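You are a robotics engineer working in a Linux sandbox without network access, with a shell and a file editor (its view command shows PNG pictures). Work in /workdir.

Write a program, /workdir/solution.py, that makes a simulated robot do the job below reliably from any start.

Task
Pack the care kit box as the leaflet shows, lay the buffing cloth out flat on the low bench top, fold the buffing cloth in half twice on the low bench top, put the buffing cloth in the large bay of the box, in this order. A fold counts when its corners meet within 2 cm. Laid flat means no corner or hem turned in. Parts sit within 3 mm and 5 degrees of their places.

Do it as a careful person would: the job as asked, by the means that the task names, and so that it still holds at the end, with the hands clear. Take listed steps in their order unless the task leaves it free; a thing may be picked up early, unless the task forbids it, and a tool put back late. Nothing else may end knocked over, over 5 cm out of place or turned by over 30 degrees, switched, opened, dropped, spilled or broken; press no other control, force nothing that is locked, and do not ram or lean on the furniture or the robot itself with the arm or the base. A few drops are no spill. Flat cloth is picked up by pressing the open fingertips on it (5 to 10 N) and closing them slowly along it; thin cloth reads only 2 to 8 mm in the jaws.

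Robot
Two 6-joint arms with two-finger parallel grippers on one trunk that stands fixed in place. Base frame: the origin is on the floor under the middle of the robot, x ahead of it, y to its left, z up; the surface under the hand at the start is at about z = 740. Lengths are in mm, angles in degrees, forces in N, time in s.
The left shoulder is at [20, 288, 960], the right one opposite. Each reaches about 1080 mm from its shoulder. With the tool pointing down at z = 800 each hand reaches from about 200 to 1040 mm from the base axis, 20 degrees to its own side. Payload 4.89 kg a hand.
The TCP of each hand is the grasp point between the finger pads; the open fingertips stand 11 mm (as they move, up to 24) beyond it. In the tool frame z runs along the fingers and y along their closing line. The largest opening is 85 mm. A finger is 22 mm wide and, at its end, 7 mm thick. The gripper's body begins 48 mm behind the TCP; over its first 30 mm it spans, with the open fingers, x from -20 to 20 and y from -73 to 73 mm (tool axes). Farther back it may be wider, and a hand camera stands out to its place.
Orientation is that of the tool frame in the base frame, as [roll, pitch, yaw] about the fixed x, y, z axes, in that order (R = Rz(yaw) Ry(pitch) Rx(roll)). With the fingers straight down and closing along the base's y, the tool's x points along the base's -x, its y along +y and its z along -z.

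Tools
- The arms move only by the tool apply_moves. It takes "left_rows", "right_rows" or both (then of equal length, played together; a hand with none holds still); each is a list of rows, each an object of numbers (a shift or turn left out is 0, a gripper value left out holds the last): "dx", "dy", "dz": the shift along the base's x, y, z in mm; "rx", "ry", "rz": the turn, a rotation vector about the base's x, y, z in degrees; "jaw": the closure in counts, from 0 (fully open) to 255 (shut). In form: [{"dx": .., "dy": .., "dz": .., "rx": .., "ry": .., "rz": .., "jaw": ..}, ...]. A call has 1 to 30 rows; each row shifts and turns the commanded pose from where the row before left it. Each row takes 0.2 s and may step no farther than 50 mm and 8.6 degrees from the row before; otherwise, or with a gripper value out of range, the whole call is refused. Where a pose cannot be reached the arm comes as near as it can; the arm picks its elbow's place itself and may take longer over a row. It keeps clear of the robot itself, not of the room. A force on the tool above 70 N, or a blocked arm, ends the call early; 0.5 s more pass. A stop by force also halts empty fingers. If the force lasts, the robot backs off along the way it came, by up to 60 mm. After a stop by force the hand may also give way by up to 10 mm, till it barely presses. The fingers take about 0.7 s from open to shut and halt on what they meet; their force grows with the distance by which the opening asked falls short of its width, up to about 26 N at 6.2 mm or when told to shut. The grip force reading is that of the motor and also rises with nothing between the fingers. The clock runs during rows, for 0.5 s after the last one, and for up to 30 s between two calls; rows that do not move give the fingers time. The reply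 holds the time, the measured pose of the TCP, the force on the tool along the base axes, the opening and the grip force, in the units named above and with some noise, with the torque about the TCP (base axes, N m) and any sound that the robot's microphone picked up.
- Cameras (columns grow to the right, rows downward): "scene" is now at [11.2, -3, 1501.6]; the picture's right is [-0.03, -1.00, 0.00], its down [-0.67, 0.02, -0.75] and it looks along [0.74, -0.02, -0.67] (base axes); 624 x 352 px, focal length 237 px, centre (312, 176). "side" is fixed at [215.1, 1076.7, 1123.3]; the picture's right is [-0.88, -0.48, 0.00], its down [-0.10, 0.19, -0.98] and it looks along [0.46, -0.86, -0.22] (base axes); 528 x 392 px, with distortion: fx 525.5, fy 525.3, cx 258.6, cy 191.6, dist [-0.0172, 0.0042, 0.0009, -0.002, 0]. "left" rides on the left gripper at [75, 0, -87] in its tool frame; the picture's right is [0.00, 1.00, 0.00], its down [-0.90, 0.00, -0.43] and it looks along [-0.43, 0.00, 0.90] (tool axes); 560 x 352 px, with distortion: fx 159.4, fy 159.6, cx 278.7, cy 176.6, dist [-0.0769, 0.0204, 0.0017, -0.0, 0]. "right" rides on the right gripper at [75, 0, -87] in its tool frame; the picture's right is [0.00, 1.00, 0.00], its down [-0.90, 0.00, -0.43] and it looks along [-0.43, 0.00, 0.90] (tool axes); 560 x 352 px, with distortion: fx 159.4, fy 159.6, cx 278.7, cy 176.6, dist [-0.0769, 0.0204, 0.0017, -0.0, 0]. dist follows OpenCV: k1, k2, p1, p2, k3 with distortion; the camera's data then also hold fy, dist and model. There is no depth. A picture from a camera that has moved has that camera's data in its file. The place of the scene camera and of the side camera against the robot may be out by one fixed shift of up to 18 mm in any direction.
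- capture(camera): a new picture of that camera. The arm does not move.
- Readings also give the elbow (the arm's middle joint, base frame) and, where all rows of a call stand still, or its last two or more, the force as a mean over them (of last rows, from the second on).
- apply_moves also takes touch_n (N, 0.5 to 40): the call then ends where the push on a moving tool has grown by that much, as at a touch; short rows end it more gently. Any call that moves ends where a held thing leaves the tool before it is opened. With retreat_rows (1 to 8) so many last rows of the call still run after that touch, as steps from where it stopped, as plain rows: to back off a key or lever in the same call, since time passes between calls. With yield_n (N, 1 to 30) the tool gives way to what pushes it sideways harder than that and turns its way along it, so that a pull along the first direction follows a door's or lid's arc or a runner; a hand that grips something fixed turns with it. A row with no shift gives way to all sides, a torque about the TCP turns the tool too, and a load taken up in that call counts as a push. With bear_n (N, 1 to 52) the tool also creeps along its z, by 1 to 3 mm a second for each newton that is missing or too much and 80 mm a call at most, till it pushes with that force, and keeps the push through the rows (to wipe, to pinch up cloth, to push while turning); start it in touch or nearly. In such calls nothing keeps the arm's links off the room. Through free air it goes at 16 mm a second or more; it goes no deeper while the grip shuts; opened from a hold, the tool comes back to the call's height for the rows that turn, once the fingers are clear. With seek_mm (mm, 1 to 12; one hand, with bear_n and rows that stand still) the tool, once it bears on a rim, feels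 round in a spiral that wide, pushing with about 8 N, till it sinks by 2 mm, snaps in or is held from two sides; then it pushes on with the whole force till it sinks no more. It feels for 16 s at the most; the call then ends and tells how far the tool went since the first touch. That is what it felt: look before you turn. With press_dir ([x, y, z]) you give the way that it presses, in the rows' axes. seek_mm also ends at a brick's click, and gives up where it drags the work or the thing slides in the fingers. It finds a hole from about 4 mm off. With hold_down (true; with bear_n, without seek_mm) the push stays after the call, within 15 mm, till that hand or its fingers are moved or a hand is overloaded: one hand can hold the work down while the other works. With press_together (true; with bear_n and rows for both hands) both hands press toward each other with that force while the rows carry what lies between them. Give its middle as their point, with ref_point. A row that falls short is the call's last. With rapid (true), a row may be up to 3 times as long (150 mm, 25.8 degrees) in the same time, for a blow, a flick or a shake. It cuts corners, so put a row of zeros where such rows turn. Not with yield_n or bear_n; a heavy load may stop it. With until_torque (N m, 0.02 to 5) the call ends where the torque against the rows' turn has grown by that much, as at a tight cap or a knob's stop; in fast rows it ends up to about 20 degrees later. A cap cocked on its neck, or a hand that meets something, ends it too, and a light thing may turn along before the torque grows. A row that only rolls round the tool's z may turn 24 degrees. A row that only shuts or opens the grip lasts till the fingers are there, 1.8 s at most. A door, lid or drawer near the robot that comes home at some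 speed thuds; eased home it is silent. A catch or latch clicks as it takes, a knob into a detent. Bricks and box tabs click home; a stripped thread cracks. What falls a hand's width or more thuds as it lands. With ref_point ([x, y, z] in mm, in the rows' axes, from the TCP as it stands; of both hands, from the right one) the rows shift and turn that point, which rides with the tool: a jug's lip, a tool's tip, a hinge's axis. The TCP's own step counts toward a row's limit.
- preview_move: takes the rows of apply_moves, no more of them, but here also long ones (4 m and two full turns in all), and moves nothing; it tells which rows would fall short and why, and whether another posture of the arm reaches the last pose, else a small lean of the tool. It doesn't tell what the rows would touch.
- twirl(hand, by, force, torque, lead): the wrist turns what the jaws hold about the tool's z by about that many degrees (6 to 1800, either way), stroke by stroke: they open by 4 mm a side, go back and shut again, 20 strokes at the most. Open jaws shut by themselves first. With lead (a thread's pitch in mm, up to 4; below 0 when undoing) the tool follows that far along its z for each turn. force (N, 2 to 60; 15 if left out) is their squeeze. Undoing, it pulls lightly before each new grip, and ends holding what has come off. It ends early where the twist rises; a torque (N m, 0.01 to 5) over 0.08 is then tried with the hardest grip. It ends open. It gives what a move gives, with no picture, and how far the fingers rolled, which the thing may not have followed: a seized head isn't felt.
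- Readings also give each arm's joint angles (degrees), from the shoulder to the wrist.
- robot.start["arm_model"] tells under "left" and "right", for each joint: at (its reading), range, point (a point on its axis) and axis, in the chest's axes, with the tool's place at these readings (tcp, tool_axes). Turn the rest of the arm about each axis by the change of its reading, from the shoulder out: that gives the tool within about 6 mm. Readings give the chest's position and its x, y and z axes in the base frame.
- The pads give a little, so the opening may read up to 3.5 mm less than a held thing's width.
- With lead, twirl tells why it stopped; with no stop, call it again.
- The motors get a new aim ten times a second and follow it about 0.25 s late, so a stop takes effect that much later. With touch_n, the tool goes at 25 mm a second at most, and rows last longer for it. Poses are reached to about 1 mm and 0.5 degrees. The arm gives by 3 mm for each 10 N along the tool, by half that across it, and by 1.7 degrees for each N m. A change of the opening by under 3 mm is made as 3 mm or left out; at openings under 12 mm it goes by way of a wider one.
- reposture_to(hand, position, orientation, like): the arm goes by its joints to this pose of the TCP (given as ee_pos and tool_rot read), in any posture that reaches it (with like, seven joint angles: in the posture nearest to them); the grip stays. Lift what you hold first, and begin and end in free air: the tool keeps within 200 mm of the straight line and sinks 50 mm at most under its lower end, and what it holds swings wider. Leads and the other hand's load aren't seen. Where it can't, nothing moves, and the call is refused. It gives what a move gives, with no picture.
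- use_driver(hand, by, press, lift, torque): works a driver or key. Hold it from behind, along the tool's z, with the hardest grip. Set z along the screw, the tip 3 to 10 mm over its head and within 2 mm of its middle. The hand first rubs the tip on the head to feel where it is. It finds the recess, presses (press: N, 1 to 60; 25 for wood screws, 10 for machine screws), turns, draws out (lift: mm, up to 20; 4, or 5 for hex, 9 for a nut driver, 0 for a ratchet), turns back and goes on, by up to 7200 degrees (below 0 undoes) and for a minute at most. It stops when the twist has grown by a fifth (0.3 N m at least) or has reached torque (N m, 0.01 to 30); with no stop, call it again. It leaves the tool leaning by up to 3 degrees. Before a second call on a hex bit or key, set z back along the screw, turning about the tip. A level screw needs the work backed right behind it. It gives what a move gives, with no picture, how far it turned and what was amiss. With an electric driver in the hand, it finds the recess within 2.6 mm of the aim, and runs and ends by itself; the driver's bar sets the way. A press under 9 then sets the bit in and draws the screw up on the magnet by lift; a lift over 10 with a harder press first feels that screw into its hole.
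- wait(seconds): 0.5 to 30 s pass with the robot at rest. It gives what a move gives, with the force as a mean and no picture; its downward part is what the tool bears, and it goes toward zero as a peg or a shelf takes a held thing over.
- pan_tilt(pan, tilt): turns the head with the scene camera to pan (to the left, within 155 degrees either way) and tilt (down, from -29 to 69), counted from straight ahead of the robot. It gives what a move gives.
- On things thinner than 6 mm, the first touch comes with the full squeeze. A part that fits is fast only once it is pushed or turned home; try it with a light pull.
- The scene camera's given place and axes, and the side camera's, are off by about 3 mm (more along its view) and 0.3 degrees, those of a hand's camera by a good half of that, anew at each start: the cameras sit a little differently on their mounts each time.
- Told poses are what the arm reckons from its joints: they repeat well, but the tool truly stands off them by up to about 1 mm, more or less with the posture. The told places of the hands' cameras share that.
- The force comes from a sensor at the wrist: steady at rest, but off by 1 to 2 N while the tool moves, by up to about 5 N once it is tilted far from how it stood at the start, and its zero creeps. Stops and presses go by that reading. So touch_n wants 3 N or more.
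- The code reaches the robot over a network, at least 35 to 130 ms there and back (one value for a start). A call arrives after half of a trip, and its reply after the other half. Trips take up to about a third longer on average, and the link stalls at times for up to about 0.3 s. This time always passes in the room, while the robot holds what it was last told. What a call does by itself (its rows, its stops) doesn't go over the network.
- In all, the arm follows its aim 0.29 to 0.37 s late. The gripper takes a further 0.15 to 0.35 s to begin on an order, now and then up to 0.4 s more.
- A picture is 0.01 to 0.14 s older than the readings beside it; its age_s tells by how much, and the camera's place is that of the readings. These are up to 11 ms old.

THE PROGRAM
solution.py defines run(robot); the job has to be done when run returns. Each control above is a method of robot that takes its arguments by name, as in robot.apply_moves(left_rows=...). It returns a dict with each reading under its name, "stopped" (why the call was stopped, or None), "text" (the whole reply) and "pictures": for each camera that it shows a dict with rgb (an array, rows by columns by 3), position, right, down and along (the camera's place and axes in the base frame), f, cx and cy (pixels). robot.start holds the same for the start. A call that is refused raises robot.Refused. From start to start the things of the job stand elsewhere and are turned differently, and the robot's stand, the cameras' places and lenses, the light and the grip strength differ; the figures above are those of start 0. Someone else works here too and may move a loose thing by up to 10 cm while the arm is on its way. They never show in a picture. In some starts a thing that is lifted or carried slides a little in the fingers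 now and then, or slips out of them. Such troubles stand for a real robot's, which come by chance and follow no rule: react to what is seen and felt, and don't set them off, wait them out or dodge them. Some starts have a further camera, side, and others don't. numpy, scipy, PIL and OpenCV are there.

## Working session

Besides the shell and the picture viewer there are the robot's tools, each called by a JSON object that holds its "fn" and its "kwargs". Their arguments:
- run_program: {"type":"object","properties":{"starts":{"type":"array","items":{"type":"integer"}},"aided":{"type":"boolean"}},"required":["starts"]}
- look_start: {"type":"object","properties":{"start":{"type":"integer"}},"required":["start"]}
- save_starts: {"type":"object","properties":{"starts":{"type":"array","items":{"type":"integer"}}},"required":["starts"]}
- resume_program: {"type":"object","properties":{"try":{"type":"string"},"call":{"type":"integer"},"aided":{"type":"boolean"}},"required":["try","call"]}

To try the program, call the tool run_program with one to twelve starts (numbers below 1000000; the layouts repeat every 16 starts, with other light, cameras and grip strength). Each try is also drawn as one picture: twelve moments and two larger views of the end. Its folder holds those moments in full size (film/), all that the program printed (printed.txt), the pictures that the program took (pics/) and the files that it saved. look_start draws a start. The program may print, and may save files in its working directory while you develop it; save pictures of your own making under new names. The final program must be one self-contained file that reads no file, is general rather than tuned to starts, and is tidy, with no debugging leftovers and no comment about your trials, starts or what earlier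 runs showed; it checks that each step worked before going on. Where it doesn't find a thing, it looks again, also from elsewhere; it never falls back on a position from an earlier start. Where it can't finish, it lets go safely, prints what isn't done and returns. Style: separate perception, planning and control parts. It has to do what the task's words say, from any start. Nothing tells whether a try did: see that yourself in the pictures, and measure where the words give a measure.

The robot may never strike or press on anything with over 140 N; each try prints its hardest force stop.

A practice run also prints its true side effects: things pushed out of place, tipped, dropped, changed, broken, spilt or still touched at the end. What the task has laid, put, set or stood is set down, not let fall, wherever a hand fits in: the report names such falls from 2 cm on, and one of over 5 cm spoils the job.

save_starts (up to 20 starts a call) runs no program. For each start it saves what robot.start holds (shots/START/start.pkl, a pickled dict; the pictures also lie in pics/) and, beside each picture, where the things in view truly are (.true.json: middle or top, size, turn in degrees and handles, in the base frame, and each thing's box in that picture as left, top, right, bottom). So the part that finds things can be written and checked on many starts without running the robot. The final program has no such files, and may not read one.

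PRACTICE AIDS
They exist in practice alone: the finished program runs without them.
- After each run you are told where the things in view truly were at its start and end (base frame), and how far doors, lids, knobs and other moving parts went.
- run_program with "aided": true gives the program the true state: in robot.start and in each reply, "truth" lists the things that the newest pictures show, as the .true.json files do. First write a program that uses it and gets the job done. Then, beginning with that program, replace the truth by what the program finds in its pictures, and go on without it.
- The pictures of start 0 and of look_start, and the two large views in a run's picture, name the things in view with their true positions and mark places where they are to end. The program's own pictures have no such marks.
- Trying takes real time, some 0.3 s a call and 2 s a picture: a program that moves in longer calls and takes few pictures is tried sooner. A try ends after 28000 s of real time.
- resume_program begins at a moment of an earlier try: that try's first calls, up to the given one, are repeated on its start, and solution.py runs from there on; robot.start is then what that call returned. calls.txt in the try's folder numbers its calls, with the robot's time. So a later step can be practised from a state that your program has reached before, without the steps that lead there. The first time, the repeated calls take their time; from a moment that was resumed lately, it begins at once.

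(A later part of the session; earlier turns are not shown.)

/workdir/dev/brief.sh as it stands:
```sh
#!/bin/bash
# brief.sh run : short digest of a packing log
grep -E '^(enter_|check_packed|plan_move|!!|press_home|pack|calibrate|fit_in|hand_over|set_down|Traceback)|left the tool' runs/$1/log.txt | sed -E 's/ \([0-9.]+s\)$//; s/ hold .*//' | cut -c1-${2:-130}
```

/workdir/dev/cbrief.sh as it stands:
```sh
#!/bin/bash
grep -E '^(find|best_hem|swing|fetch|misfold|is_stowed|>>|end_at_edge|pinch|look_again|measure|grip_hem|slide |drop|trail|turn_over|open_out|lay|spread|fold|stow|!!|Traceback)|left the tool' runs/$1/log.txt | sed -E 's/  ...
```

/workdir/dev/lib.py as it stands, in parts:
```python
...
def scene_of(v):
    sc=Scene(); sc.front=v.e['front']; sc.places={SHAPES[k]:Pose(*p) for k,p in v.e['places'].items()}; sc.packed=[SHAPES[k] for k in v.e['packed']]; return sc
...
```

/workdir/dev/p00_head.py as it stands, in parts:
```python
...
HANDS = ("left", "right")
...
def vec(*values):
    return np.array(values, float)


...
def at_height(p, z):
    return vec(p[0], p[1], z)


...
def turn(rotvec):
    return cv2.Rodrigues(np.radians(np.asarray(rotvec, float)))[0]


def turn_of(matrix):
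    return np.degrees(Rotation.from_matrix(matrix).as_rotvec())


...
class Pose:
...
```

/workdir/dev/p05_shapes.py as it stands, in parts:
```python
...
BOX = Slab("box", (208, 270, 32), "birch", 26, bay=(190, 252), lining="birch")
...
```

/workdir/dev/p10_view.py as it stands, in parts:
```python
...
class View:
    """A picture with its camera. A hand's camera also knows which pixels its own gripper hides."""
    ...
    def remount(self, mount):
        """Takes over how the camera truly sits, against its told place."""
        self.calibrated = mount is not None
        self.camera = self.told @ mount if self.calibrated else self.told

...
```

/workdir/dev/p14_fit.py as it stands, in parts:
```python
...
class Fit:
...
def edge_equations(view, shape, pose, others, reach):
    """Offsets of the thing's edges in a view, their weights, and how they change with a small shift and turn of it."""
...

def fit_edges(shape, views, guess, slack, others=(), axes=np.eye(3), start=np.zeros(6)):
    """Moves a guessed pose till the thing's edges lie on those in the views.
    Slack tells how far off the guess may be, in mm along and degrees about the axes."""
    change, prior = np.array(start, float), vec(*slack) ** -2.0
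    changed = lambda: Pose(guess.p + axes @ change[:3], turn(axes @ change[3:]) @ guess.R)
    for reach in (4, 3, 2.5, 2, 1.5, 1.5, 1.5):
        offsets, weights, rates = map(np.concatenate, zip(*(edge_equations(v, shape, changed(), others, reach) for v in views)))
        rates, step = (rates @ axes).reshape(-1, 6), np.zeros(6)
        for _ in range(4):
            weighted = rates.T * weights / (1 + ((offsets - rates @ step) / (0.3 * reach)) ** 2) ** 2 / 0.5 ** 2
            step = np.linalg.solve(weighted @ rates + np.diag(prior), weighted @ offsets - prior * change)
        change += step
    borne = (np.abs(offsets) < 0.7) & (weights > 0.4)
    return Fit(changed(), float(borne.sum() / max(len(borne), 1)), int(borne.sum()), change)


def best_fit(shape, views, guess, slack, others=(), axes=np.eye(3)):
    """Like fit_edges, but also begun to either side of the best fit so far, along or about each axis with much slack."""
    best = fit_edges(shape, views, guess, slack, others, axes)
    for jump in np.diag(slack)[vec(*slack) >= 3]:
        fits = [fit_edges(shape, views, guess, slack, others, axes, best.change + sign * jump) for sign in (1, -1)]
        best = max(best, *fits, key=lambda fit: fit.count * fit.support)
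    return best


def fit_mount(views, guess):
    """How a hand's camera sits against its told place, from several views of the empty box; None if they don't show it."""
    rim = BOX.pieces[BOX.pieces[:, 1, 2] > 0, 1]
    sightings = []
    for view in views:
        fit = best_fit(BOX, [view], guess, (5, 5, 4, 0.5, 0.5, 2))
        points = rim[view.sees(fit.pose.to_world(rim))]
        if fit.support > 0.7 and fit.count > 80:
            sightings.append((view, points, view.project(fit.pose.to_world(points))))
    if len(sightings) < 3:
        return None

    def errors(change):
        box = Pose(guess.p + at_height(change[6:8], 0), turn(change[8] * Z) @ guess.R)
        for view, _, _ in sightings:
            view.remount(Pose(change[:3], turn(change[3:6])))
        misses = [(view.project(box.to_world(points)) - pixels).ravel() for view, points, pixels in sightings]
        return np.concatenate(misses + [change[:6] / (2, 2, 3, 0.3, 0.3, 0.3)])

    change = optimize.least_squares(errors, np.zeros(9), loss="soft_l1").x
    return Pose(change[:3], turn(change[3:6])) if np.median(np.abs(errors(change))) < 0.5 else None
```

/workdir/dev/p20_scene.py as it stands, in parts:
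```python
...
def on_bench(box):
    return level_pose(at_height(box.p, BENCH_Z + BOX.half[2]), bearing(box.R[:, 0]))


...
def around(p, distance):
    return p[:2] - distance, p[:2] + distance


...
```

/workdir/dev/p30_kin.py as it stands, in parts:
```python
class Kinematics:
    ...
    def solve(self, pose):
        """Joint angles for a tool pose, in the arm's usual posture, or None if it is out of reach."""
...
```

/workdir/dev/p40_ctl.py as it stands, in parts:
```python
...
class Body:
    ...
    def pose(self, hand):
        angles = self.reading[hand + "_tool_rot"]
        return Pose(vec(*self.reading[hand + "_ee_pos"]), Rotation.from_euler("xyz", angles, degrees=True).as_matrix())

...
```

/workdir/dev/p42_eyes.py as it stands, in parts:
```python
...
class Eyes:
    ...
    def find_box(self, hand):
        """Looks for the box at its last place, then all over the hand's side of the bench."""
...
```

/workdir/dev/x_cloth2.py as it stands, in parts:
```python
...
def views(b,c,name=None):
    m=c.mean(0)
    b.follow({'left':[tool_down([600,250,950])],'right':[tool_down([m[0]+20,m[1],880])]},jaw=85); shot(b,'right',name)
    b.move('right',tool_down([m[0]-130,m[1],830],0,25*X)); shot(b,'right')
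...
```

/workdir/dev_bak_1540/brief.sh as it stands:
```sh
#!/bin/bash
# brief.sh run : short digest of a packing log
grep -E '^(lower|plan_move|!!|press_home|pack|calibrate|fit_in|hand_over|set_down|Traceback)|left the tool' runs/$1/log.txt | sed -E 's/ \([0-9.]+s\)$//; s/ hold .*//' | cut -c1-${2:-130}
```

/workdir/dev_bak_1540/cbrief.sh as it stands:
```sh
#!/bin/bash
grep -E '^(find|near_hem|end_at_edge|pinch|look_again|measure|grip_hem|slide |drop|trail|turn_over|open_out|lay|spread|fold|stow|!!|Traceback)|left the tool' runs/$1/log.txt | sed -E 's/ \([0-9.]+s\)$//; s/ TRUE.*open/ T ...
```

View /tmp/o.png

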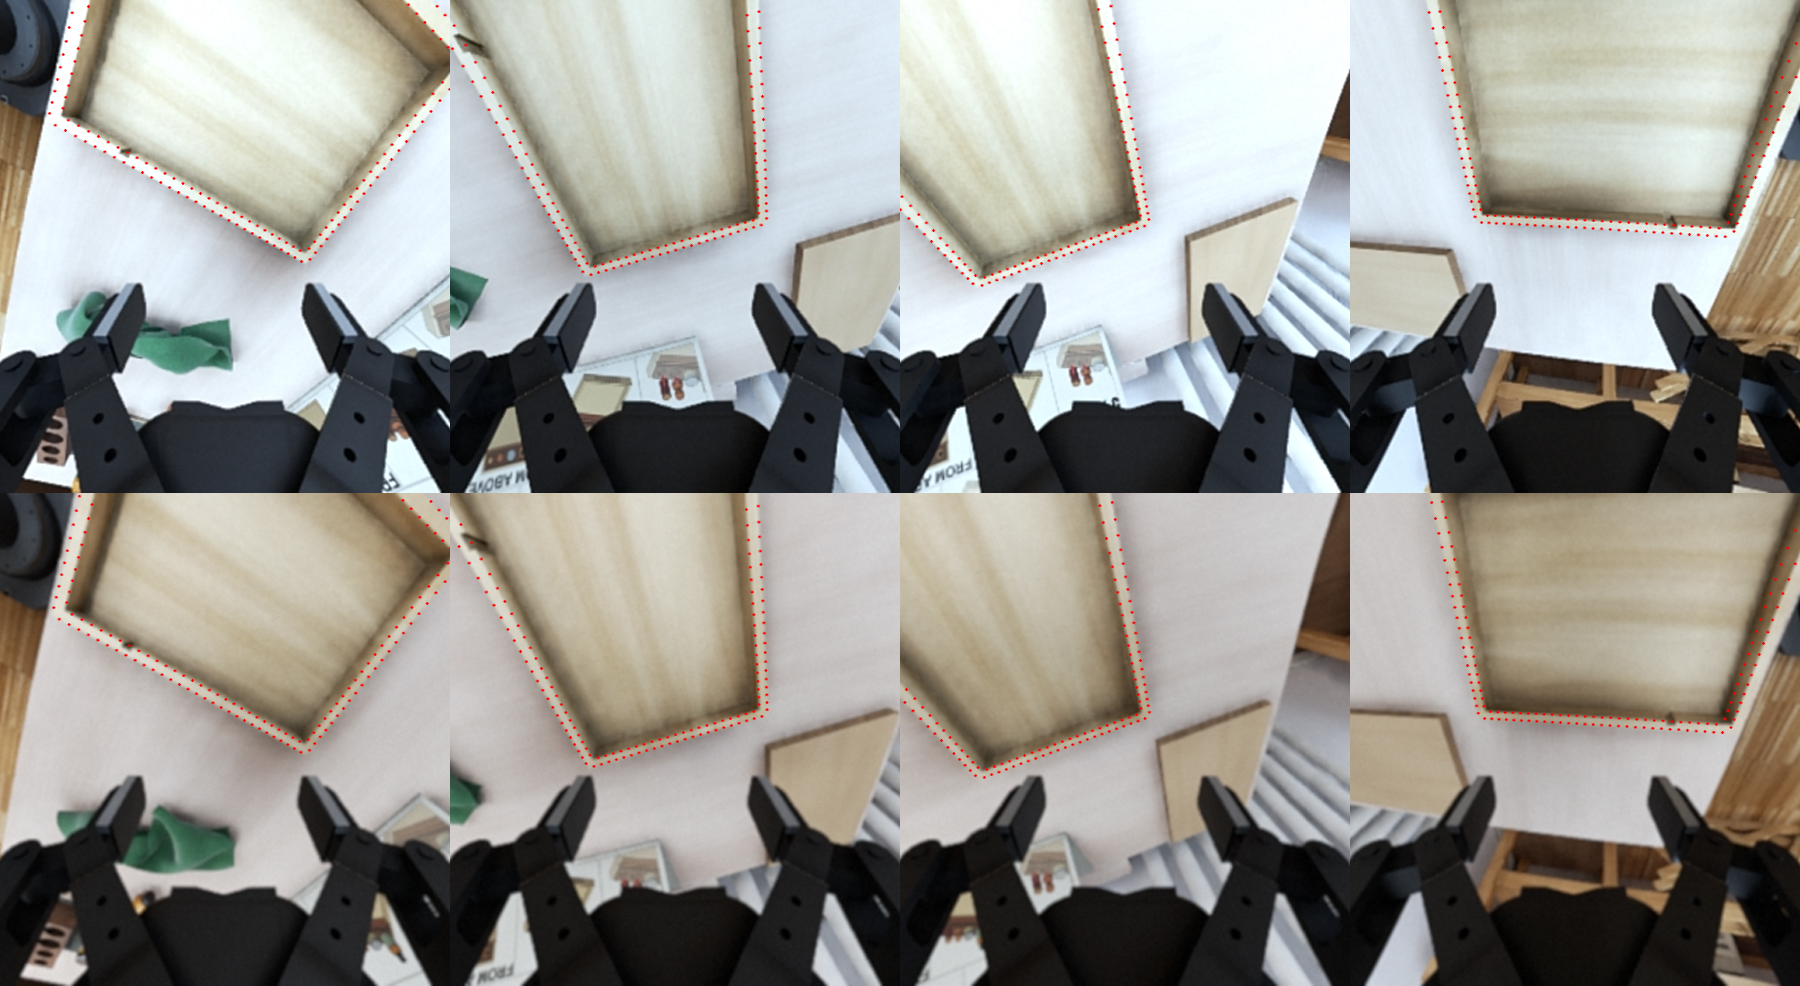

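```bash
cd /workdir; cat dev/sub.py; cat > /tmp/ed.py <<'E'
from sub import *
s=open('p14_fit.py').read()
a=s.index('def fit_edges('); b=s.index('def best_fit(')
s=s[:a]+'''def settle(equations, slack, start):
    """The change, from start on, with which the edges lie best on those in the pictures; and the pieces that then do.
    Equations(change, reach) gives their offsets, their weights, and how the offsets go with the change."""
    change, prior = np.array(start, float), vec(*slack) ** -2.0
    for reach in (4, 3, 2.5, 2, 1.5, 1.5, 1.5):
        offsets, weights, rates = map(np.concatenate, zip(*equations(change, reach)))
        step = np.zeros(len(change))
        for _ in range(4):
            weighted = rates.T * weights / (1 + ((offsets - rates @ step) / (0.3 * reach)) ** 2) ** 2 / 0.5 ** 2
            step = np.linalg.solve(weighted @ rates + np.diag(prior), weighted @ offsets - prior * change)
        change += step
    return change, (np.abs(offsets) < 0.7) & (weights > 0.4)


def fit_edges(shape, views, guess, slack, others=(), axes=np.eye(3), start=np.zeros(6)):
    """Moves a guessed pose till the thing's edges lie on those in the views.
    Slack tells how far off the guess may be, in mm along and degrees about the axes."""
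    changed = lambda change: Pose(guess.p + axes @ change[:3], turn(axes @ change[3:]) @ guess.R)

    def equations(change, reach):
        for view in views:
            offsets, weights, rates = edge_equations(view, shape, changed(change), others, reach)
            yield offsets, weights, (rates @ axes).reshape(-1, 6)

    change, borne = settle(equations, slack, start)
    return Fit(changed(change), float(borne.sum() / max(len(borne), 1)), int(borne.sum()), change)


'''+s[b:]
a=s.index('def fit_mount(')
s=s[:a]+'''def fit_mount(views, guess):
    """How a hand's camera sits against its told place, from several views of the empty box; None if they don't show it."""
    mount = lambda change: Pose(change[:3], turn(change[3:6]))

    def equations(change, reach):
        box = Pose(guess.p + at_height(change[6:8], 0), turn(change[8] * Z) @ guess.R)
        for view in views:
            view.remount(mount(change))
            offsets, weights, rates = edge_equations(view, BOX, box, (), reach)
            shifts, turns = rates[:, 0], rates[:, 1]
            about_camera = turns + np.radians(np.cross(box.p - view.camera.p, shifts))
            yield offsets, weights, np.c_[-shifts @ view.camera.R, -about_camera @ view.camera.R, shifts[:, :2], turns[:, 2]]

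    starts = [np.r_[0, 0, along, np.zeros(6)] for along in (0, -4, 4)]
    change, borne = max((settle(equations, (2, 2, 3, 0.3, 0.3, 0.3, 5, 5, 2), start) for start in starts), key=lambda fit: fit[1].mean())
    return mount(change) if borne.sum() > 300 and borne.mean() > 0.85 else None
'''
open('p14_fit.py','w').write(s)
E
cd dev; python3 - < /tmp/ed.py; cd ..; cat > dev/t_cal.py <<'E'
exec(open('/workdir/dev/lib.py').read())
rr=lambda v,n=1:'['+' '.join('%.*f'%(n,x) for x in v)+']'
def firstviews(run,N=22):
    out=[]; f=open(f'/workdir/runs/{run}/views.pkl','rb')
    while len(out)<N:
        try: e=pickle.load(f)
        except EOFError: break
        v=View(e['pic'],None,Pose(*e['tool']),e['opening']); v.e=e; v.tool=Pose(*e['tool']); out.append(v)
    return out
for run in sys.argv[1:]:
    V=firstviews(run)
    for h in HANDS:
        vs=[v for v in V if v.e['hand']==h and v.e['mount'] is None and v.camera.p[2]<1000][:4]
        if len(vs)<4: continue
        sc=scene_of(vs[0]); T=vs[0].e['truth'].get('care kit box'); old=[v.e['mount'] for v in V if v.e['hand']==h and v.e['mount']]
        ok=sc.find_box(vs[1:3],around(sc.places[BOX].p,130)); m=fit_mount(vs,on_bench(sc.places[BOX]))
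        if m is None: print(run,h,'NONE'); continue
        for v in vs: v.remount(m)
        f=fit_edges(BOX,vs,on_bench(sc.places[BOX]),(5,5,.1,.05,.05,2)); sups=[fit_edges(BOX,[v],f.pose,(.01,)*6).support for v in vs]
        print(run,h[0],rr(m.p),rr(turn_of(m.R),2),'sup',rr(sups,2),'box err',T and rr(f.pose.p-T['centre']),'old',old and rr(old[0][0])+rr(turn_of(old[0][1]),2))
E
ls runs | grep -E '^0(3|4)' | tr '\n' ' '; python3 dev/t_cal.py $(ls runs | grep -E '^0(31|32|35|38|42)_') 2>&1 | cut -c1-170
```

```text
def sub(p,a,b):
    p='/workdir/dev/'+p; s=open(p).read(); assert s.count(a)==1,(p,a,s.count(a)); open(p,'w').write(s.replace(a,b))
def between(p,a,b,new):
    p='/workdir/dev/'+p; s=open(p).read(); i=s.index(a); j=s.index(b,i) if b else len(s); open(p,'w').write(s[:i]+new+s[j:])
030_start13 030_start2 030_start3 030_start9 031_start0 031_start1 031_start13 031_start2 031_start3 031_start4 031_start5 031_start9 032_start0 032_start11 032_start15 032_start7 033_start0 034_start0 035_start0 035_start11 035_start15 035_start7 036_start1 036_start11 036_start15 036_start6 037_start0 038_start0 039_start1 039_start10 039_start15 039_start2 040_start10 041_start10 042_start10 042_start11 042_start6 042_start7 031_start0 l [0.5 1.5 -2.3] [-0.15 -0.12 0.13] sup [0.99 1.00 1.00 1.00] box err [1.1 0.4 -0.0] old [0.5 1.4 -2.3][-0.17 -0.12 0.14]
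031_start0 r [1.0 1.1 1.4] [-0.16 0.25 -0.01] sup [0.91 1.00 1.00 0.92] box err [-0.9 -0.6 -0.0] old [1.0 1.4 1.5][-0.10 0.28 -0.06]
031_start1 l [0.3 2.1 0.2] [-0.31 -0.12 -0.32] sup [1.00 1.00 1.00 1.00] box err [0.4 0.1 -0.0] old [0.2 2.2 0.3][-0.28 -0.12 -0.31]
031_start1 r [-0.9 1.6 0.1] [-0.05 0.08 0.00] sup [0.98 1.00 0.99 0.98] box err [-0.3 -0.4 -0.0] old [-1.1 1.5 -0.0][-0.08 0.10 0.04]
031_start13 l [0.9 2.8 -0.7] [0.10 0.13 0.18] sup [1.00 0.99 0.99 0.97] box err [-0.1 0.4 -0.0] old [1.1 2.6 -0.7][0.08 0.11 0.14]
031_start13 r [-0.0 1.3 0.9] [0.14 0.16 0.07] sup [0.97 1.00 0.99 0.99] box err [-0.7 0.4 -0.0] old [-0.1 1.2 0.9][0.12 0.15 0.10]
031_start2 l [0.1 1.1 -2.4] [-0.18 0.03 -0.03] sup [1.00 0.99 0.99 0.99] box err [0.6 0.6 0.0] old [0.3 1.1 -2.4][-0.16 0.02 -0.07]
031_start2 r [1.8 0.5 -2.1] [-0.07 0.39 0.06] sup [0.92 1.00 1.00 0.85] box err [-0.8 -0.6 -0.0] old [1.9 0.5 -2.0][-0.05 0.37 0.06]
031_start3 l [-0.7 2.3 -1.4] [-0.15 0.16 -0.17] sup [0.97 0.99 0.98 0.98] box err [-1.2 -0.5 -0.0] old [-0.5 2.2 -1.5][-0.15 0.21 -0.27]
031_start3 r [3.3 1.2 -0.2] [-0.08 -0.04 -0.39] sup [0.92 1.00 1.00 0.86] box err [-0.4 1.3 -0.0] old [2.9 1.3 -0.2][-0.04 0.04 -0.41]
031_start4 l [0.8 0.2 -1.6] [-0.15 0.09 0.06] sup [1.00 0.98 0.99 1.00] box err [-0.4 -0.4 -0.0] old [0.9 0.1 -1.5][-0.17 0.07 0.10]
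031_start4 r [-0.4 1.1 -0.5] [-0.08 0.11 -0.11] sup [0.97 1.00 0.98 0.98] box err [-1.0 0.4 -0.0] old [-0.4 0.9 -0.6][-0.12 0.12 -0.11]
031_start5 l [1.7 1.5 0.2] [-0.07 0.12 -0.27] sup [1.00 1.00 0.99 0.99] box err [0.6 0.3 0.0] old [1.6 1.4 0.3][-0.07 0.15 -0.28]
031_start5 r [-0.2 1.3 0.3] [-0.11 0.10 -0.03] sup [0.97 0.99 1.00 0.82] box err [-0.3 -0.7 -0.0] old [-0.2 1.5 0.4][-0.05 0.07 -0.02]
031_start9 l [-0.4 1.1 -3.0] [-0.24 0.09 -0.19] sup [1.00 1.00 0.99 0.91] box err [-0.4 1.2 -0.0] old [-0.2 1.4 -2.8][-0.15 0.14 -0.36]
031_start9 r [2.2 3.1 -0.2] [0.15 0.12 -0.23] sup [0.95 1.00 1.00 1.00] box err [1.0 -0.3 -0.0] old [1.9 2.9 -0.4][0.11 0.20 -0.26]
032_start0 l [0.8 1.3 -2.4] [-0.15 -0.13 0.03] sup [1.00 1.00 0.99 1.00] box err [0.9 0.5 -0.0] old [0.7 1.3 -2.4][-0.14 -0.14 0.08]
032_start0 r [0.9 1.1 1.4] [-0.14 0.30 -0.06] sup [0.89 1.00 0.99 0.89] box err [-1.2 -0.2 -0.0] old [0.8 1.2 1.4][-0.12 0.36 -0.10]
032_start11 l [0.2 2.1 -0.3] [0.05 0.09 0.17] sup [1.00 1.00 0.99 0.99] box err [0.2 -0.1 -0.0] old [0.4 2.1 -0.2][0.05 0.06 0.14]
032_start11 r [-0.7 -0.3 -1.6] [0.08 0.11 -0.11] sup [0.89 1.00 1.00 0.87] box err [0.7 -0.5 -0.0] old [-0.8 -0.1 -1.6][0.12 0.16 -0.15]
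032_start15 l [0.9 1.3 -4.7] [-0.12 0.12 -0.17] sup [0.98 0.97 0.99 1.00] box err [-1.9 -0.2 -0.0] old [0.7 1.2 -4.7][-0.14 0.15 -0.17]
032_start15 r [1.0 0.8 0.0] [0.00 0.15 -0.11] sup [0.83 1.00 1.00 1.00] box err [-1.5 -0.1 -0.0] old [0.4 0.9 -0.1][0.02 0.26 -0.12]
032_start7 l [1.6 0.6 -1.5] [-0.27 0.04 0.13] sup [1.00 1.00 0.99 0.99] box err [-0.3 -0.3 -0.0] old [1.7 0.5 -1.5][-0.28 0.03 0.12]
032_start7 right NONE
035_start0 l [1.0 1.2 -2.4] [-0.18 -0.18 0.00] sup [1.00 1.00 1.00 1.00] box err [0.9 0.5 -0.0] old [0.7 1.3 -2.4][-0.17 -0.14 0.04]
035_start0 right NONE
035_start11 l [0.3 2.2 -0.3] [0.05 0.08 0.19] sup [1.00 1.00 0.99 1.00] box err [0.1 0.2 -0.0] old [0.5 2.2 -0.1][0.07 0.06 0.19]
035_start11 r [-0.7 -0.0 -1.6] [0.12 0.12 -0.10] sup [0.85 0.99 0.99 0.83] box err [0.9 -0.6 -0.0] old [-0.9 0.1 -1.6][0.16 0.19 -0.21]
035_start15 l [1.0 1.6 -4.6] [-0.06 0.08 -0.14] sup [0.98 0.95 0.99 1.00] box err [-1.9 -0.2 -0.0] old [0.8 1.2 -4.8][-0.14 0.12 -0.18]
035_start15 r [1.1 1.1 0.2] [0.02 0.17 -0.09] sup [0.78 1.00 1.00 1.00] box err [-0.7 0.6 -0.0] old [0.6 1.1 0.0][0.04 0.25 -0.12]
035_start7 l [2.0 0.5 -1.6] [-0.28 -0.00 0.07] sup [1.00 1.00 0.99 1.00] box err [-0.4 -0.5 0.0] old [2.2 0.4 -1.6][-0.28 -0.05 0.08]
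035_start7 r [-1.8 -0.3 2.5] [-0.05 0.12 -0.36] sup [0.95 0.99 1.00 0.90] box err [-2.0 1.1 -0.0] old [-2.0 -0.4 2.5][-0.07 0.15 -0.32]
Traceback (most recent call last):
  File "/workdir/dev/t_cal.py", line 11, in <module>
    V=firstviews(run)
  File "/workdir/dev/t_cal.py", line 4, in firstviews
    out=[]; f=open(f'/workdir/runs/{run}/views.pkl','rb')
              ~~~~^^^^^^^^^^^^^^^^^^^^^^^^^^^^^^^^^^^^^^^
FileNotFoundError: [Errno 2] No such file or directory: '/workdir/runs/038_start0/views.pkl'
```

```bash
cd /workdir; dev/cbrief.sh 042_start10 200 | head -90
```

```text
drop 
find open 0.17 uneven 101.9 [748 -172] 122 f1.1 | [724 -224] -163 f1.1 | [949 -106] 76 f1.4 | [847 -264] -102 f2.0 T 0.19
best_hem None
pinch right [748 -172] 122 f1.1 yaw -58 lean 0 o4.2/5 T 0.17
trail right yaw 90
pinch left [800 -57] -37 f9.0 yaw -37 lean 0 o1.5/43 T 0.26
lay apart 309
open_out t=562
find open 0.49 uneven 72.5 [725 -147] -173 f0.6 | [901 77] 93 f0.7 | [923 -285] -73 f0.9 | [945 -245] 18 f1.6 T 0.48
best_hem L [901 77] 93 f0.7 R [725 -147] -173 f0.6
slide 
end_at_edge exp [589 87] 135 f0.0 seen [592 92] 135 f0.0 T 0.53
end_at_edge exp [589 -197] -135 f0.0 seen [586 -194] -135 f0.0 T 0.53
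grip_hem y75 o1.5/43 y-177 o1.5/43
lay apart 252
turn_over t=622
find open 1.00 uneven 4.5 [928 -201] -42 f0.4 | [910 90] 50 f0.4 | [620 65] 136 f0.4 | [635 -226] -131 f0.5 T 0.98
best_hem L [620 65] 136 f0.4 R [635 -226] -131 f0.5
spread FLAT t=632
slide 
end_at_edge exp [589 91] 135 f0.0 seen [588 91] 135 f0.0 T 0.97
end_at_edge exp [589 -201] -135 f0.0 seen [588 -198] -135 f0.0 T 0.97
grip_hem y74 o1.5/43 y-181 o1.5/43
look_again left exp [878 91] 45 f0.0 seen [883 97] 46 f0.4 T 0.51
look_again right exp [878 -198] -45 f0.0 seen [880 -194] -46 f0.6 T 0.51
fold_over t=674
find close
misfold 1 10.6 GAPS [7 13 288 289 292 293] T 0.49
measure [810.5 -49.4 744.5] yaw -0.50 tilt 0.0 size [143.1 291.2]
slide 
end_at_edge exp [589 17] 135 f0.0 seen [588 9] 135 f0.0 T 0.50
end_at_edge exp [589 -127] -135 f0.0 seen [592 -133] -135 f0.0 T 0.50
grip_hem y-8 o1.9/43 y-116 o1.9/43
look_again left exp [878 9] 45 f0.0 seen [884 16] 36 f0.8 T 0.28
look_again right exp [882 -133] -45 f0.0 seen [884 -124] -41 f0.3 T 0.28
fold_over t=725
find close
misfold 2 5.3 GAPS [5 9 9 12 17 18] T 0.26
measure [812.4 -49.8 744.5] yaw 4.64 tilt 0.0 size [145.4 146.2]
slide 
end_at_edge exp [577 73] 135 f0.0 seen [584 74] 135 f0.0 T 0.25
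end_at_edge exp [577 -73] -135 f0.0 seen [585 -74] -135 f0.0 T 0.25
grip_hem y-0 o9.9/43
stow t=788
find close
misfold 2 38.0 GAPS [3 23 26 27 47 50] T 0.28
is_stowed False
!! next_cloth_step FAILED the cloth does not lie neatly in the bay
drop 
find close
misfold 2 46.2 GAPS [3 23 26 27 47 50] T 0.28
measure None
find open 0.29 uneven 70.7 [880 229] -38 f0.3 | [726 379] 133 f0.3 | [731 212] -133 f0.3 | [877 383] 50 f0.6 T 0.28
best_hem None
pinch left [782 294] -180 f9.0 yaw 0 lean 0 o4.2/9 T 0.26
trail left yaw 0
fetch t=854
find open 0.37 uneven 80.2 [657 124] 145 f0.2 | [835 -46] -1 f0.9 | [809 142] 45 f1.6 | [699 -107] -134 f1.7 T 0.37
best_hem L [657 124] 145 f0.2 R [699 -107] -134 f1.7
!! slide FAILED the left hand did not get to its place
!! turn_over FAILED the left hand did not get to its place
drop 
find open 0.37 uneven 81.1 [658 126] 146 f0.4 | [835 -43] 0 f0.6 | [809 135] 44 f1.3 | [699 -107] -134 f1.7 T 0.37
best_hem L [658 126] 146 f0.4 R [699 -107] -134 f1.7
!! slide FAILED the left hand did not get to its place
!! turn_over FAILED the left hand did not get to its place
drop 
find open 0.37 uneven 81.2 [658 126] 146 f0.4 | [834 -43] 0 f0.6 | [809 134] 44 f1.3 | [699 -107] -134 f1.7 T 0.37
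best_hem L [658 126] 146 f0.4 R [699 -107] -134 f1.7
!! slide FAILED the left hand did not get to its place
!! turn_over FAILED the left hand did not get to its place
drop 
find open 0.37 uneven 81.0 [658 125] 146 f0.3 | [835 -44] 0 f0.6 | [810 134] 44 f1.2 | [699 -108] -134 f1.6 T 0.37
best_hem L [658 125] 146 f0.3 R [699 -108] -134 f1.6
!! slide FAILED the left hand did not get to its place
!! turn_over FAILED the left hand did not get to its place
drop 
find open 0.37 uneven 81.1 [658 125] 146 f0.3 | [834 -43] 0 f0.5 | [809 134] 45 f1.3 | [699 -108] -134 f1.6 T 0.37
best_hem L [658 125] 146 f0.3 R [699 -108] -134 f1.6
!! slide FAILED the left hand did not get to its place
!! turn_over FAILED the left hand did not get to its place
drop 
find open 0.37 uneven 81.3 [657 125] 146 f0.4 | [835 -42] 2 f0.6 | [808 134] 45 f1.3 | [699 -107] -134 f1.7 T 0.37
best_hem L [657 125] 146 f0.4 R [699 -107] -134 f1.7
!! slide FAILED a hand was stopped on its way
!! turn_over FAILED a hand was stopped on its way
drop 
find open 0.37 uneven 81.2 [658 125] 146 f0.4 | [810 125] 44 f0.5 | [834 -43] -0 f0.6 | [699 -107] -135 f1.8 T 0.37
best_hem L [658 125] 146 f0.4 R [699 -107] -135 f1.8
!! slide FAILED the left hand did not get to its place
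```

```bash
cd /workdir; python3 dev/t_cal.py $(ls runs | grep -E '^0(36|39|42)_') 2>&1 | cut -c1-170 | grep -v ' l \['; grep -n 'fetch t=854' runs/042_start10/log.txt; awk '/^misfold 2 5.3/{f=1} f{print} /^!! turn_over/{if(f) exit}' runs/042_start10/log.txt | cut -c1-250
```

```text
036_start1 r [-1.2 1.4 0.2] [-0.07 0.12 0.05] sup [0.94 1.00 0.99 0.99] box err [-0.3 -0.7 -0.0] old [-1.2 1.5 0.1][-0.07 0.14 0.03]
036_start11 r [-0.6 -0.1 -1.6] [0.11 0.11 -0.22] sup [0.84 0.99 0.99 0.83] box err [0.5 -0.3 -0.0] old [-0.9 -1.7 -1.8][-0.21 -0.16 0.09]
036_start15 r [0.8 0.9 -0.0] [-0.02 0.24 -0.18] sup [0.85 0.99 1.00 1.00] box err [-0.4 -0.0 -0.0] old [0.8 0.9 -0.1][-0.02 0.20 -0.12]
036_start6 r [-0.0 -1.5 -2.2] [-0.09 0.11 0.06] sup [0.79 0.98 0.98 0.85] box err [-0.6 -0.1 0.0] old [0.2 -1.9 -2.1][-0.18 -0.04 0.32]
039_start1 r [-0.8 1.6 0.1] [-0.05 0.08 -0.02] sup [1.00 1.00 1.00 0.99] box err [0.5 -0.8 -0.0] old [-1.0 1.5 0.0][-0.07 0.13 0.00]
039_start10 r [-1.5 1.2 -1.1] [-0.12 0.07 -0.03] sup [0.98 1.00 0.99 0.90] box err [-0.8 0.5 -0.0] old [-1.5 1.2 -1.1][-0.14 0.03 0.02]
039_start15 r [1.1 0.8 0.1] [-0.00 0.16 -0.24] sup [0.84 0.98 1.00 1.00] box err [-0.4 -0.4 -0.0] old [1.5 0.4 0.2][-0.07 -0.02 -0.01]
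039_start2 r [1.8 0.3 -2.1] [-0.13 0.37 0.02] sup [0.98 1.00 1.00 0.98] box err [-0.0 -0.5 -0.0] old [1.8 0.4 -2.0][-0.10 0.38 -0.01]
042_start10 r [-0.5 1.6 -0.7] [-0.07 -0.09 -0.16] sup [1.00 0.98 0.99 0.94] box err [-1.1 0.2 -0.0] old [-0.9 1.3 -0.8][-0.13 -0.02 -0.10]
042_start11 r [-0.5 -0.0 -1.5] [0.12 0.08 -0.20] sup [0.84 1.00 1.00 0.86] box err [1.2 -0.9 -0.0] old []
042_start6 r [0.2 -1.4 -2.2] [-0.06 0.11 -0.11] sup [0.79 0.99 0.99 0.86] box err [-0.2 -0.1 -0.0] old [0.2 -1.5 -2.2][-0.08 0.10 -0.09]
042_start7 r [-1.7 -0.2 2.5] [-0.02 0.12 -0.36] sup [0.92 0.99 1.00 0.88] box err [-1.9 1.9 -0.0] old [-1.8 -0.4 1.5][-0.14 1.06 -0.78]
638:fetch t=854 (0.5s)
misfold 2 5.3 GAPS [5 9 9 12 17 18] TRUE [887 -113 745] [893 -103 745] [891 -120 741] [884 -117 746] top 763 open 0.26 (0.0s)
measure [812.4 -49.8 744.5] yaw 4.64 tilt 0.0 size [145.4 146.2] (0.7s)
   . 375 739.4 r[470.1 -538.6 979.6] o85.1/0 F[0.6 -0.4 -0.6]  
   . 376 743.1 l[812.8 -49.7 882.9] o85.1/0 F[0.1 0.0 0.0]  
   . 377 744.6 l[813.0 -49.6 776.8] o85.1/0 F[1.8 0.1 0.8]  
   . 378 746.6 l[813.4 -49.7 754.0] o85.1/0 F[0.9 -0.6 1.1] T[0.12 0.11 0.00] {'touch_n': 3} stopped in row 1 (left hand): the force on the tool changed by as much as was asked; the c
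   . 379 750.3 l[649.6 -0.5 753.3] o85.1/0 F[2.5 -0.3 4.5] {'bear_n': 5, 'press_dir': [0, 0, -1]} 
   . 380 752.1 l[649.2 -0.2 821.1] o85.1/0 F[0.5 0.0 -0.7]  
slide  (0.1s)
   . 381 753.8 l[622.9 -0.2 848.8] o85.1/0 F[0.9 -0.7 0.3]  
   view 382 left [548 -1 941]
end_at_edge exp [577 73] 135 f0.0 seen [584 74] 135 f0.0 TRUE [718 -69 744] [726 -60 745] [722 -78 741] [714 -73 746] top 764 open 0.25 (0.0s)
end_at_edge exp [577 -73] -135 f0.0 seen [585 -74] -135 f0.0 TRUE [718 -69 744] [726 -60 745] [722 -78 741] [714 -73 746] top 764 open 0.25 (0.0s)
   . 383 758.2 l[532.7 -0.7 760.7] o58.5/0 F[1.2 0.0 -1.4]  
   . 384 760.0 l[586.5 -0.4 747.2] o58.5/0 F[0.2 -0.6 -2.0]  
   . 385 761.9 l[586.3 -0.4 747.4] o9.9/43 F[0.3 -0.4 -1.2]  
grip_hem y-0 o9.9/43 (0.0s)
   . 386 768.6 l[803.2 227.2 981.6] o2.7/42 F[0.4 -0.1 -0.7]  
   view 387 left [728 272 1061]
refit_box True sup 0.79/180 [771.0 306.0 755.8] yaw 90.33 tilt 0.0 TRUE [772 306 756] y90 t0 (0.4s)
   . 388 775.2 l[802.1 355.9 783.9] o2.7/43 F[0.6 -1.2 4.7]  
   . 389 777.8 l[802.0 355.8 784.6] o28.9/0 F[0.3 -0.8 0.1]  
   . 390 779.8 l[801.6 382.3 845.1] o28.9/0 F[0.4 0.3 -0.3]  
   . 391 781.3 l[801.7 336.1 819.9] o0.0/35 F[0.6 -0.3 -0.9]  
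   . 392 787.5 l[802.0 362.3 840.2] o0.0/34 F[1.2 -0.2 -0.4]  
stow t=788 (0.8s)
   . 393 789.4 l[876.1 253.6 912.9] o85.1/0 F[0.7 -1.0 -0.3]  
   view 394 left [801 253 1005]
   . 395 791.0 l[876.9 358.8 913.0] o85.1/0 F[1.3 -0.3 0.6]  
   view 396 left [802 358 1005]
find close (0.6s)
misfold 2 38.0 GAPS [3 23 26 27 47 50] TRUE [724 259 750] [737 240 751] [734 213 747] [724 262 751] top 767 open 0.28 (0.0s)
is_stowed False (0.6s)
!! next_cloth_step FAILED the cloth does not lie neatly in the bay
   . 397 793.4 l[876.9 358.7 913.0] o40.7/0 F[1.1 -0.4 0.6]  
   . 398 794.7 l[876.5 358.8 912.9] o40.7/0 F[1.3 -0.3 -0.4]  
   . 399 797.7 l[469.5 470.2 979.7] o40.7/0 F[1.0 -1.2 -0.4]  
   . 400 799.6 r[470.7 -539.3 979.7] o41.0/0 F[-0.1 -0.5 -0.3]  
   . 401 801.0 r[471.0 -540.0 980.3] o41.0/0 F[0.1 -0.6 0.3]  
   . 402 802.1 r[470.7 -541.1 980.3] o41.0/0 F[-0.2 -0.6 0.0]  
drop  (0.0s)
   . 403 805.0 l[846.1 306.0 939.6] o85.1/0 F[1.6 -0.5 0.5]  
   view 404 left [771 305 1032]
refit_box True sup 0.94/223 [771.5 305.3 755.8] yaw 90.46 tilt 0.0 TRUE [772 306 756] y90 t0 (0.4s)
   . 405 808.5 l[469.5 469.8 979.3] o85.1/0 F[0.8 -0.5 -0.1]  
slide_box  (0.4s)
   . 406 811.6 l[873.9 245.6 912.4] o85.1/0 F[0.4 -0.1 0.7]  
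   view 407 left [799 245 1005]
   . 408 813.3 l[876.2 349.7 913.4] o85.1/0 F[1.0 -0.7 -0.2]  
   view 409 left [800 349 1005]
find close (0.7s)
misfold 2 46.2 GAPS [3 23 26 27 47 50] TRUE [724 259 750] [737 240 751] [734 213 747] [724 262 751] top 767 open 0.28 (0.0s)
measure None (0.7s)
   . 410 815.9 l[875.9 229.7 988.7] o85.1/0 F[0.7 -0.4 -0.4]  
   view 411 left [800 230 1081]
   . 412 817.5 l[876.3 363.9 988.9] o85.1/0 F[1.2 -0.3 -0.3]  
   view 413 left [801 364 1080]
find open 0.29 uneven 70.7 [880 229] -38 f0.3 | [726 379] 133 f0.3 | [731 212] -133 f0.3 | [877 383] 50 f0.6 TRUE [724 259 750] [737 240 751] [734 213 747] [724 262 751] top 767 open 0.28 (0.7s)
best_hem None (0.0s)
   . 414 820.0 l[782.2 293.4 900.8] o85.1/0 F[1.1 0.1 -0.1]  
   . 415 821.4 l[813.8 293.7 829.5] o85.1/0 F[0.9 -0.2 0.3]  
   view 416 left [738 293 921]
   . 417 823.3 l[813.6 293.9 814.4] o41.0/0 F[1.0 -0.2 -0.3]  
   . 418 826.1 l[814.0 293.7 770.9] o41.0/0 F[0.6 -0.8 2.9] T[0.12 0.12 0.00] {'touch_n': 4} stopped in row 2 (left hand): the force on the tool changed by as much as was asked; the c
   . 419 833.8 l[814.4 293.3 772.5] o4.2/9 F[0.9 0.4 6.0] {'bear_n': 6, 'press_dir': [0, 0, -1]} 
   . 420 835.2 l[813.7 293.3 788.8] o4.2/9 F[1.1 -0.8 0.3]  
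pinch left [782 294] -180 f9.0 yaw 0 lean 0 o4.2/9 TRUE [732 257 749] [739 238 751] [737 212 747] [732 257 750] top 779 open 0.26 (0.1s)
   . 421 838.5 l[813.8 293.3 1144.1] o4.2/8 F[1.5 -0.6 -0.7]  
   . 422 845.5 l[745.7 -65.9 980.0] o4.2/8 F[1.3 -0.1 -0.3]  
   . 423 848.4 l[748.9 114.8 799.2] o4.2/8 F[0.7 -0.3 -0.2]  
trail left yaw 0 (0.3s)
   . 424 850.3 l[749.8 115.1 776.1] o4.2/8 F[0.5 -1.1 1.0] T[0.17 0.07 0.01] {'touch_n': 3} stopped in row 1 (left hand): the force on the tool changed by as much as was asked; the c
   . 425 852.5 l[749.9 115.2 772.0] o40.7/0 F[0.9 -0.6 0.1] {'bear_n': 3, 'press_dir': [0, 0, -1]} 
   . 426 854.2 l[749.7 115.2 841.4] o40.7/0 F[0.9 -0.2 0.0]  
fetch t=854 (0.5s)
   . 427 857.7 l[469.7 470.2 979.8] o40.7/0 F[0.9 -0.9 0.4]  
   . 428 861.1 r[824.1 -147.0 987.1] o84.7/0 F[0.1 -1.0 -0.3]  
   view 429 right [750 -148 1076]
   . 430 862.7 r[826.3 -13.2 988.5] o84.7/0 F[-0.1 -0.6 0.1]  
   view 431 right [751 -13 1077]
find open 0.37 uneven 80.2 [657 124] 145 f0.2 | [835 -46] -1 f0.9 | [809 142] 45 f1.6 | [699 -107] -134 f1.7 TRUE [672 74 747] [724 -116 743] [701 -112 741] [670 74 750] top 770 open 0.37 (0.6s)
best_hem L [657 124] 145 f0.2 R [699 -107] -134 f1.7 (0.0s)
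   . 432 865.1 r[726.4 -32.0 884.4] o0.0/32 F[0.6 -0.2 0.4]  
   . 433 868.2 l[706.5 69.0 886.3] o0.0/27 F[-14.4 27.0 6.1]  
   . 434 869.4 l[707.7 67.0 886.3] o0.0/28 F[-17.5 35.0 9.8]  
   . 435 870.3 l[709.9 62.9 872.3] o0.0/27 F[-9.7 26.7 7.5] r[730.8 -41.2 850.4] o0.0/31 F[11.5 -25.7 -7.5]   left hand out of reach, approached as far as the arm can: row 1 (row 1: the arm would meet the other
   . 436 871.5 l[712.5 57.8 837.7] o0.0/28 F[0.4 1.4 1.6] T[-0.07 0.14 -0.04]  stopped in row 3 (right hand): the force on the tool passed its limit at 81 N (the reading
!! slide FAILED the left hand did not get to its place
!! turn_over FAILED the left hand did not get to its place
```

```bash
cd /workdir; cat dev/cshow.py; dev/cbrief.sh 042_start6 200; dev/brief.sh 042_start6 | tail -32
```

```text
# cshow.py out cols run[:from[:to]] ... : top views of the cloth pictures taken from high up
exec(open('/workdir/dev/lib.py').read())
def show(v,reg,k=2.2,lab=''):
    O=Outline([v],reg); C=O.corners()
    G=bench_grid(reg,k,CLOTH_Z)[::-1,::-1]
    im=np.ascontiguousarray(v.sample(v.rgb,v.project(G))[...,::-1]).clip(0,255).astype('u1')
    px=lambda p:(int((G[0,0,1]-p[1])/k+.5),int((G[0,0,0]-p[0])/k+.5))
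    for c in C:
        if c.flaw<3: cv2.putText(im,'%.1f'%c.flaw,px(c.p+25*c.out+20*Y-5*X),0,.35,(200,0,0),1)
    t=v.e['truth'].get('buffing cloth')
    if t:
        for i,c in enumerate(t['own_corners']): cv2.circle(im,px(c),2,(0,0,255),-1)
    cv2.putText(im,lab,(2,12),0,.4,(0,0,0),1); return im
if __name__=='__main__':
  ims=[]
  for a in sys.argv[3:]:
    r,*rg=a.split(':'); V=loadviews(r); lo=int(rg[0]) if rg else 0; hi=int(rg[1]) if len(rg)>1 else 9999; last=-9
    for n,v in V.items():
        if lo<=n<=hi and v.camera.p[2]>1020 and v.camera.p[1]<60 and v.e['places'].get('box',[[0,0]])[0][1]>250:
            if n-last>3: f=v.e['front']; ims.append(show(v,((f-30,-370),(f+430,210)),lab='%s %d %s'%(r[9:],n,v.e['hand'][0])))
            last=n
  save(sys.argv[1],ims,int(sys.argv[2]))
   . 129 257.9 r[868.0 -397.2 887.9] o0.0/25 F[0.1 -0.6 -0.7] T[0.08 0.01 0.01]  stopped in row 9 (right hand): the held thing left the tool; the commanded pose is now the
!! fit_in FAILED a hand was stopped on its way
   . 181 359.1 r[810.3 -518.2 928.0] o18.9/2 F[0.3 0.1 -0.9] T[-0.04 0.05 0.01]  stopped in row 5 (right hand): the held thing left the tool; the commanded pose is now the
!! fit_in FAILED a hand was stopped on its way
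drop 
find open 0.18 uneven 117.1 [926 -131] 83 f0.2 | [966 -186] -9 f0.3 | [710 -164] 127 f0.5 | [711 -184] 133 f1.1 T 0.21
best_hem None
pinch right [926 -131] 83 f0.2 yaw -97 lean 0 o2.1/33 T 0.20
trail right yaw -270
pinch left [764 22] 37 f9.0 yaw -8 lean 0 o1.5/33 T 0.37
lay apart 297
open_out t=688
find open 0.53 uneven 146.0 [694 -76] -175 f0.6 | [926 79] 18 f1.0 T 0.53
best_hem L [694 -76] -175 f0.6 R [900 -254] -41 f9.0
slide 
end_at_edge exp [589 82] 135 f0.0 seen [587 82] 135 f0.0 T 0.57
end_at_edge exp [589 -192] -135 f0.0 seen [581 -192] -135 f0.0 T 0.57
grip_hem y65 o1.5/33 y-154 o2.4/33
lay apart 219
turn_over t=749
find open 0.86 uneven 20.8 [700 -222] -117 f0.2 | [632 60] 139 f0.3 | [923 77] 48 f0.4 | [940 -205] -61 f2.5 T 0.86
best_hem L [632 60] 139 f0.3 R [700 -222] -117 f0.2
slide 
end_at_edge exp [589 90] 135 f0.0 seen [586 86] 135 f0.0 T 0.94
end_at_edge exp [589 -200] -135 f0.0 seen [587 -196] -135 f0.0 T 0.94
grip_hem y69 o1.5/32 y-179 o1.5/33
lay apart 248
turn_over t=806
find open 1.00 uneven 6.9 [926 -198] -44 f0.2 | [636 -209] -131 f0.5 | [637 84] 131 f0.5 | [926 79] 40 f0.6 T 0.99
best_hem L [637 84] 131 f0.5 R [636 -209] -131 f0.5
spread FLAT t=816
slide 
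end_at_edge exp [589 91] 135 f0.0 seen [587 91] 135 f0.0 T 0.98
end_at_edge exp [589 -201] -135 f0.0 seen [588 -201] -135 f0.0 T 0.98
grip_hem y74 o1.5/33 y-184 o1.5/33
look_again left exp [877 91] 45 f0.0 seen [882 88] 36 f0.5 T 0.53
look_again right exp [878 -201] -45 f0.0 seen [883 -193] -44 f0.2 T 0.53
fold_over t=858
find close
misfold 1 8.7 GAPS [12 21 288 288 288 289] T 0.50
measure [809.1 -51.2 744.5] yaw 0.75 tilt 0.0 size [146.0 289.2]
slide 
end_at_edge exp [589 18] 135 f0.0 seen [587 5] 135 f0.0 T 0.51
end_at_edge exp [589 -128] -135 f0.0 seen [592 -138] -135 f0.0 T 0.51
grip_hem y-12 o2.4/33 y-121 o2.4/33
look_again left exp [877 5] 45 f0.0 seen [882 22] 43 f0.5 T 0.26
look_again right exp [882 -138] -45 f0.0 seen [877 -126] -56 f1.0 T 0.26
fold_over t=910
find close
misfold 2 21.4 GAPS [6 8 13 13 21 25] T 0.27
measure None
find open 0.26 uneven 74.8 [887 29] 44 f0.2 | [736 -113] -139 f0.3 | [878 -126] -51 f0.4 | [746 32] 134 f1.1 T 0.27
best_hem None
pinch right [887 29] 44 f0.2 yaw -136 lean 10 o2.7/4 T 0.25
trail right yaw -270
pinch left [845 -98] 6 f0.3 yaw -16 lean 10 o2.4/33 T 0.34
lay apart 219
open_out t=1002
find open 0.44 uneven 78.1 [906 -204] -50 f1.3 | [840 -232] -105 f1.5 | [903 51] 37 f1.8 | [872 -230] -43 f2.7 T 0.44
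best_hem None
pinch right [792 65] 97 f9.0 yaw -83 lean 0 o2.4/4 T 0.43
trail right yaw 90
pinch left [794 -8] 18 f9.0 yaw -4 lean 0 o1.5/2 T 0.35
lay apart 273
open_out t=1087
find open 0.98 uneven 9.4 [886 62] 58 f0.3 | [601 0] 148 f0.3 | [673 -282] -119 f0.4 | [940 -209] -17 f0.8 T 0.96
best_hem L [601 0] 148 f0.3 R [673 -282] -119 f0.4
slide 
end_at_edge exp [589 91] 135 f0.0 seen [591 88] 135 f0.0 T 0.96
end_at_edge exp [589 -201] -135 f0.0 seen [587 -200] -135 f0.0 T 0.96
grip_hem y71 o1.5/32 y-183 o1.5/32
lay apart 254
turn_over t=1144
find open 1.00 uneven 5.5 [632 89] 134 f0.2 | [925 -202] -48 f0.3 | [925 88] 45 f0.4 | [636 -196] -136 f0.5 T 0.99
best_hem L [632 89] 134 f0.2 R [636 -196] -136 f0.5
spread FLAT t=1154
slide 
end_at_edge exp [589 87] 135 f0.0 seen [588 89] 135 f0.0 T 0.98
end_at_edge exp [589 -197] -135 f0.0 seen [589 -197] -135 f0.0 T 0.98
grip_hem y72 o1.5/33 y-180 o2.1/33
look_again left exp [878 89] 45 f0.0 seen [884 85] 41 f0.2 T 0.50
look_again right exp [879 -197] -45 f0.0 seen [881 -203] -46 f0.2 T 0.50
fold_over t=1196
find close
misfold 1 6.8 GAPS [11 12 286 287 288 289] T 0.50
measure [809.6 -59.4 744.5] yaw -1.00 tilt 0.0 size [142.1 288.3]
slide 
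end_at_edge exp [589 16] 135 f0.0 seen [586 6] 135 f0.0 T 0.50
end_at_edge exp [589 -126] -135 f0.0 seen [590 -137] -135 f0.0 T 0.50
grip_hem y-11 o2.1/33 y-120 o2.4/33
look_again left exp [876 6] 45 f0.0 seen [875 24] 49 f0.3 T 0.27
look_again right exp [880 -137] -45 f0.0 seen [882 -119] -42 f0.4 T 0.27
fold_over t=1247
find close
misfold 2 3.9 GAPS [5 10 11 11 16 16] T 0.26
measure [809.6 -44.7 744.5] yaw -0.06 tilt 0.0 size [142.0 146.2]
slide 
end_at_edge exp [577 73] 135 f0.0 seen [584 72] 135 f0.0 T 0.24
end_at_edge exp [577 -73] -135 f0.0 seen [584 -72] -135 f0.0 T 0.24
grip_hem y-0 o4.5/33
stow t=1310
find close
misfold 2 16.9 GAPS [7 10 15 18 21 24] T 0.26
is_stowed True
plan_move bottle fit tool [936.9 -547.4 812.6] z[-0.00 0.00 -1.00] x[-1.00 -0.00 0.00] open 56
   . 129 257.9 r[868.0 -397.2 887.9] o0.0/25 F[0.1 -0.6 -0.7] T[0.08 0.01 0.01]  stopped in row 9 (right hand): the held thing lef
!! fit_in FAILED a hand was stopped on its way
plan_move bottle fit tool [894.8 -453.0 811.8] z[0.00 -0.00 -1.00] x[-1.00 0.00 -0.00] open 56
enter_well bottle True off [0.01 -0.53 0.19]
fit_in True
press_home bottle True [670.9 23.3 813.0] yaw 90.53 tilt 0.0 TRUE [672 24 813] y-126 t0
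pack bottle DONE t=337
plan_move tin fit tool [814.4 -537.5 797.0] z[0.00 0.00 -1.00] x[-1.00 0.00 -0.00] open 60
   . 181 359.1 r[810.3 -518.2 928.0] o18.9/2 F[0.3 0.1 -0.9] T[-0.04 0.05 0.01]  stopped in row 5 (right hand): the held thing lef
!! fit_in FAILED a hand was stopped on its way
plan_move tin fit tool [815.2 -537.1 796.2] z[-0.00 -0.00 -1.00] x[-1.00 0.00 0.00] open 60
enter_well tin True off [3.35 -0.52 3.47]
fit_in True
press_home tin True [670.4 72.9 787.9] yaw 90.67 tilt 0.0 TRUE [672 73 788] y6 t0
pack tin DONE t=448
plan_move applicator set tool [870.1 -336.6 767.9] z[0.07 -0.46 -0.88] x[-0.13 0.87 -0.47] open 46
set_down 
plan_move applicator fit tool [669.2 -107.3 803.0] z[0.00 -0.00 -1.00] x[-1.00 0.00 -0.00] open 46
enter_well applicator True off [0.16 -0.47 2.29]
fit_in True
press_home applicator True [670.1 121.6 795.0] yaw 90.57 tilt 0.0 TRUE [671 120 795] y-54 t0
pack applicator DONE t=514
plan_move cork fit tool [932.9 -625.7 805.2] z[0.20 -0.00 -0.98] x[-0.98 -0.00 -0.20] open 46
enter_well cork True off [0.77 -0.24 0.00]
fit_in True
press_home cork True [669.7 163.6 795.5] yaw 90.66 tilt 0.0 TRUE [671 164 795] y-116 t0
pack cork DONE t=566
check_packed 6
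pack_box t=572
check_packed 6
pack_box t=1320
```

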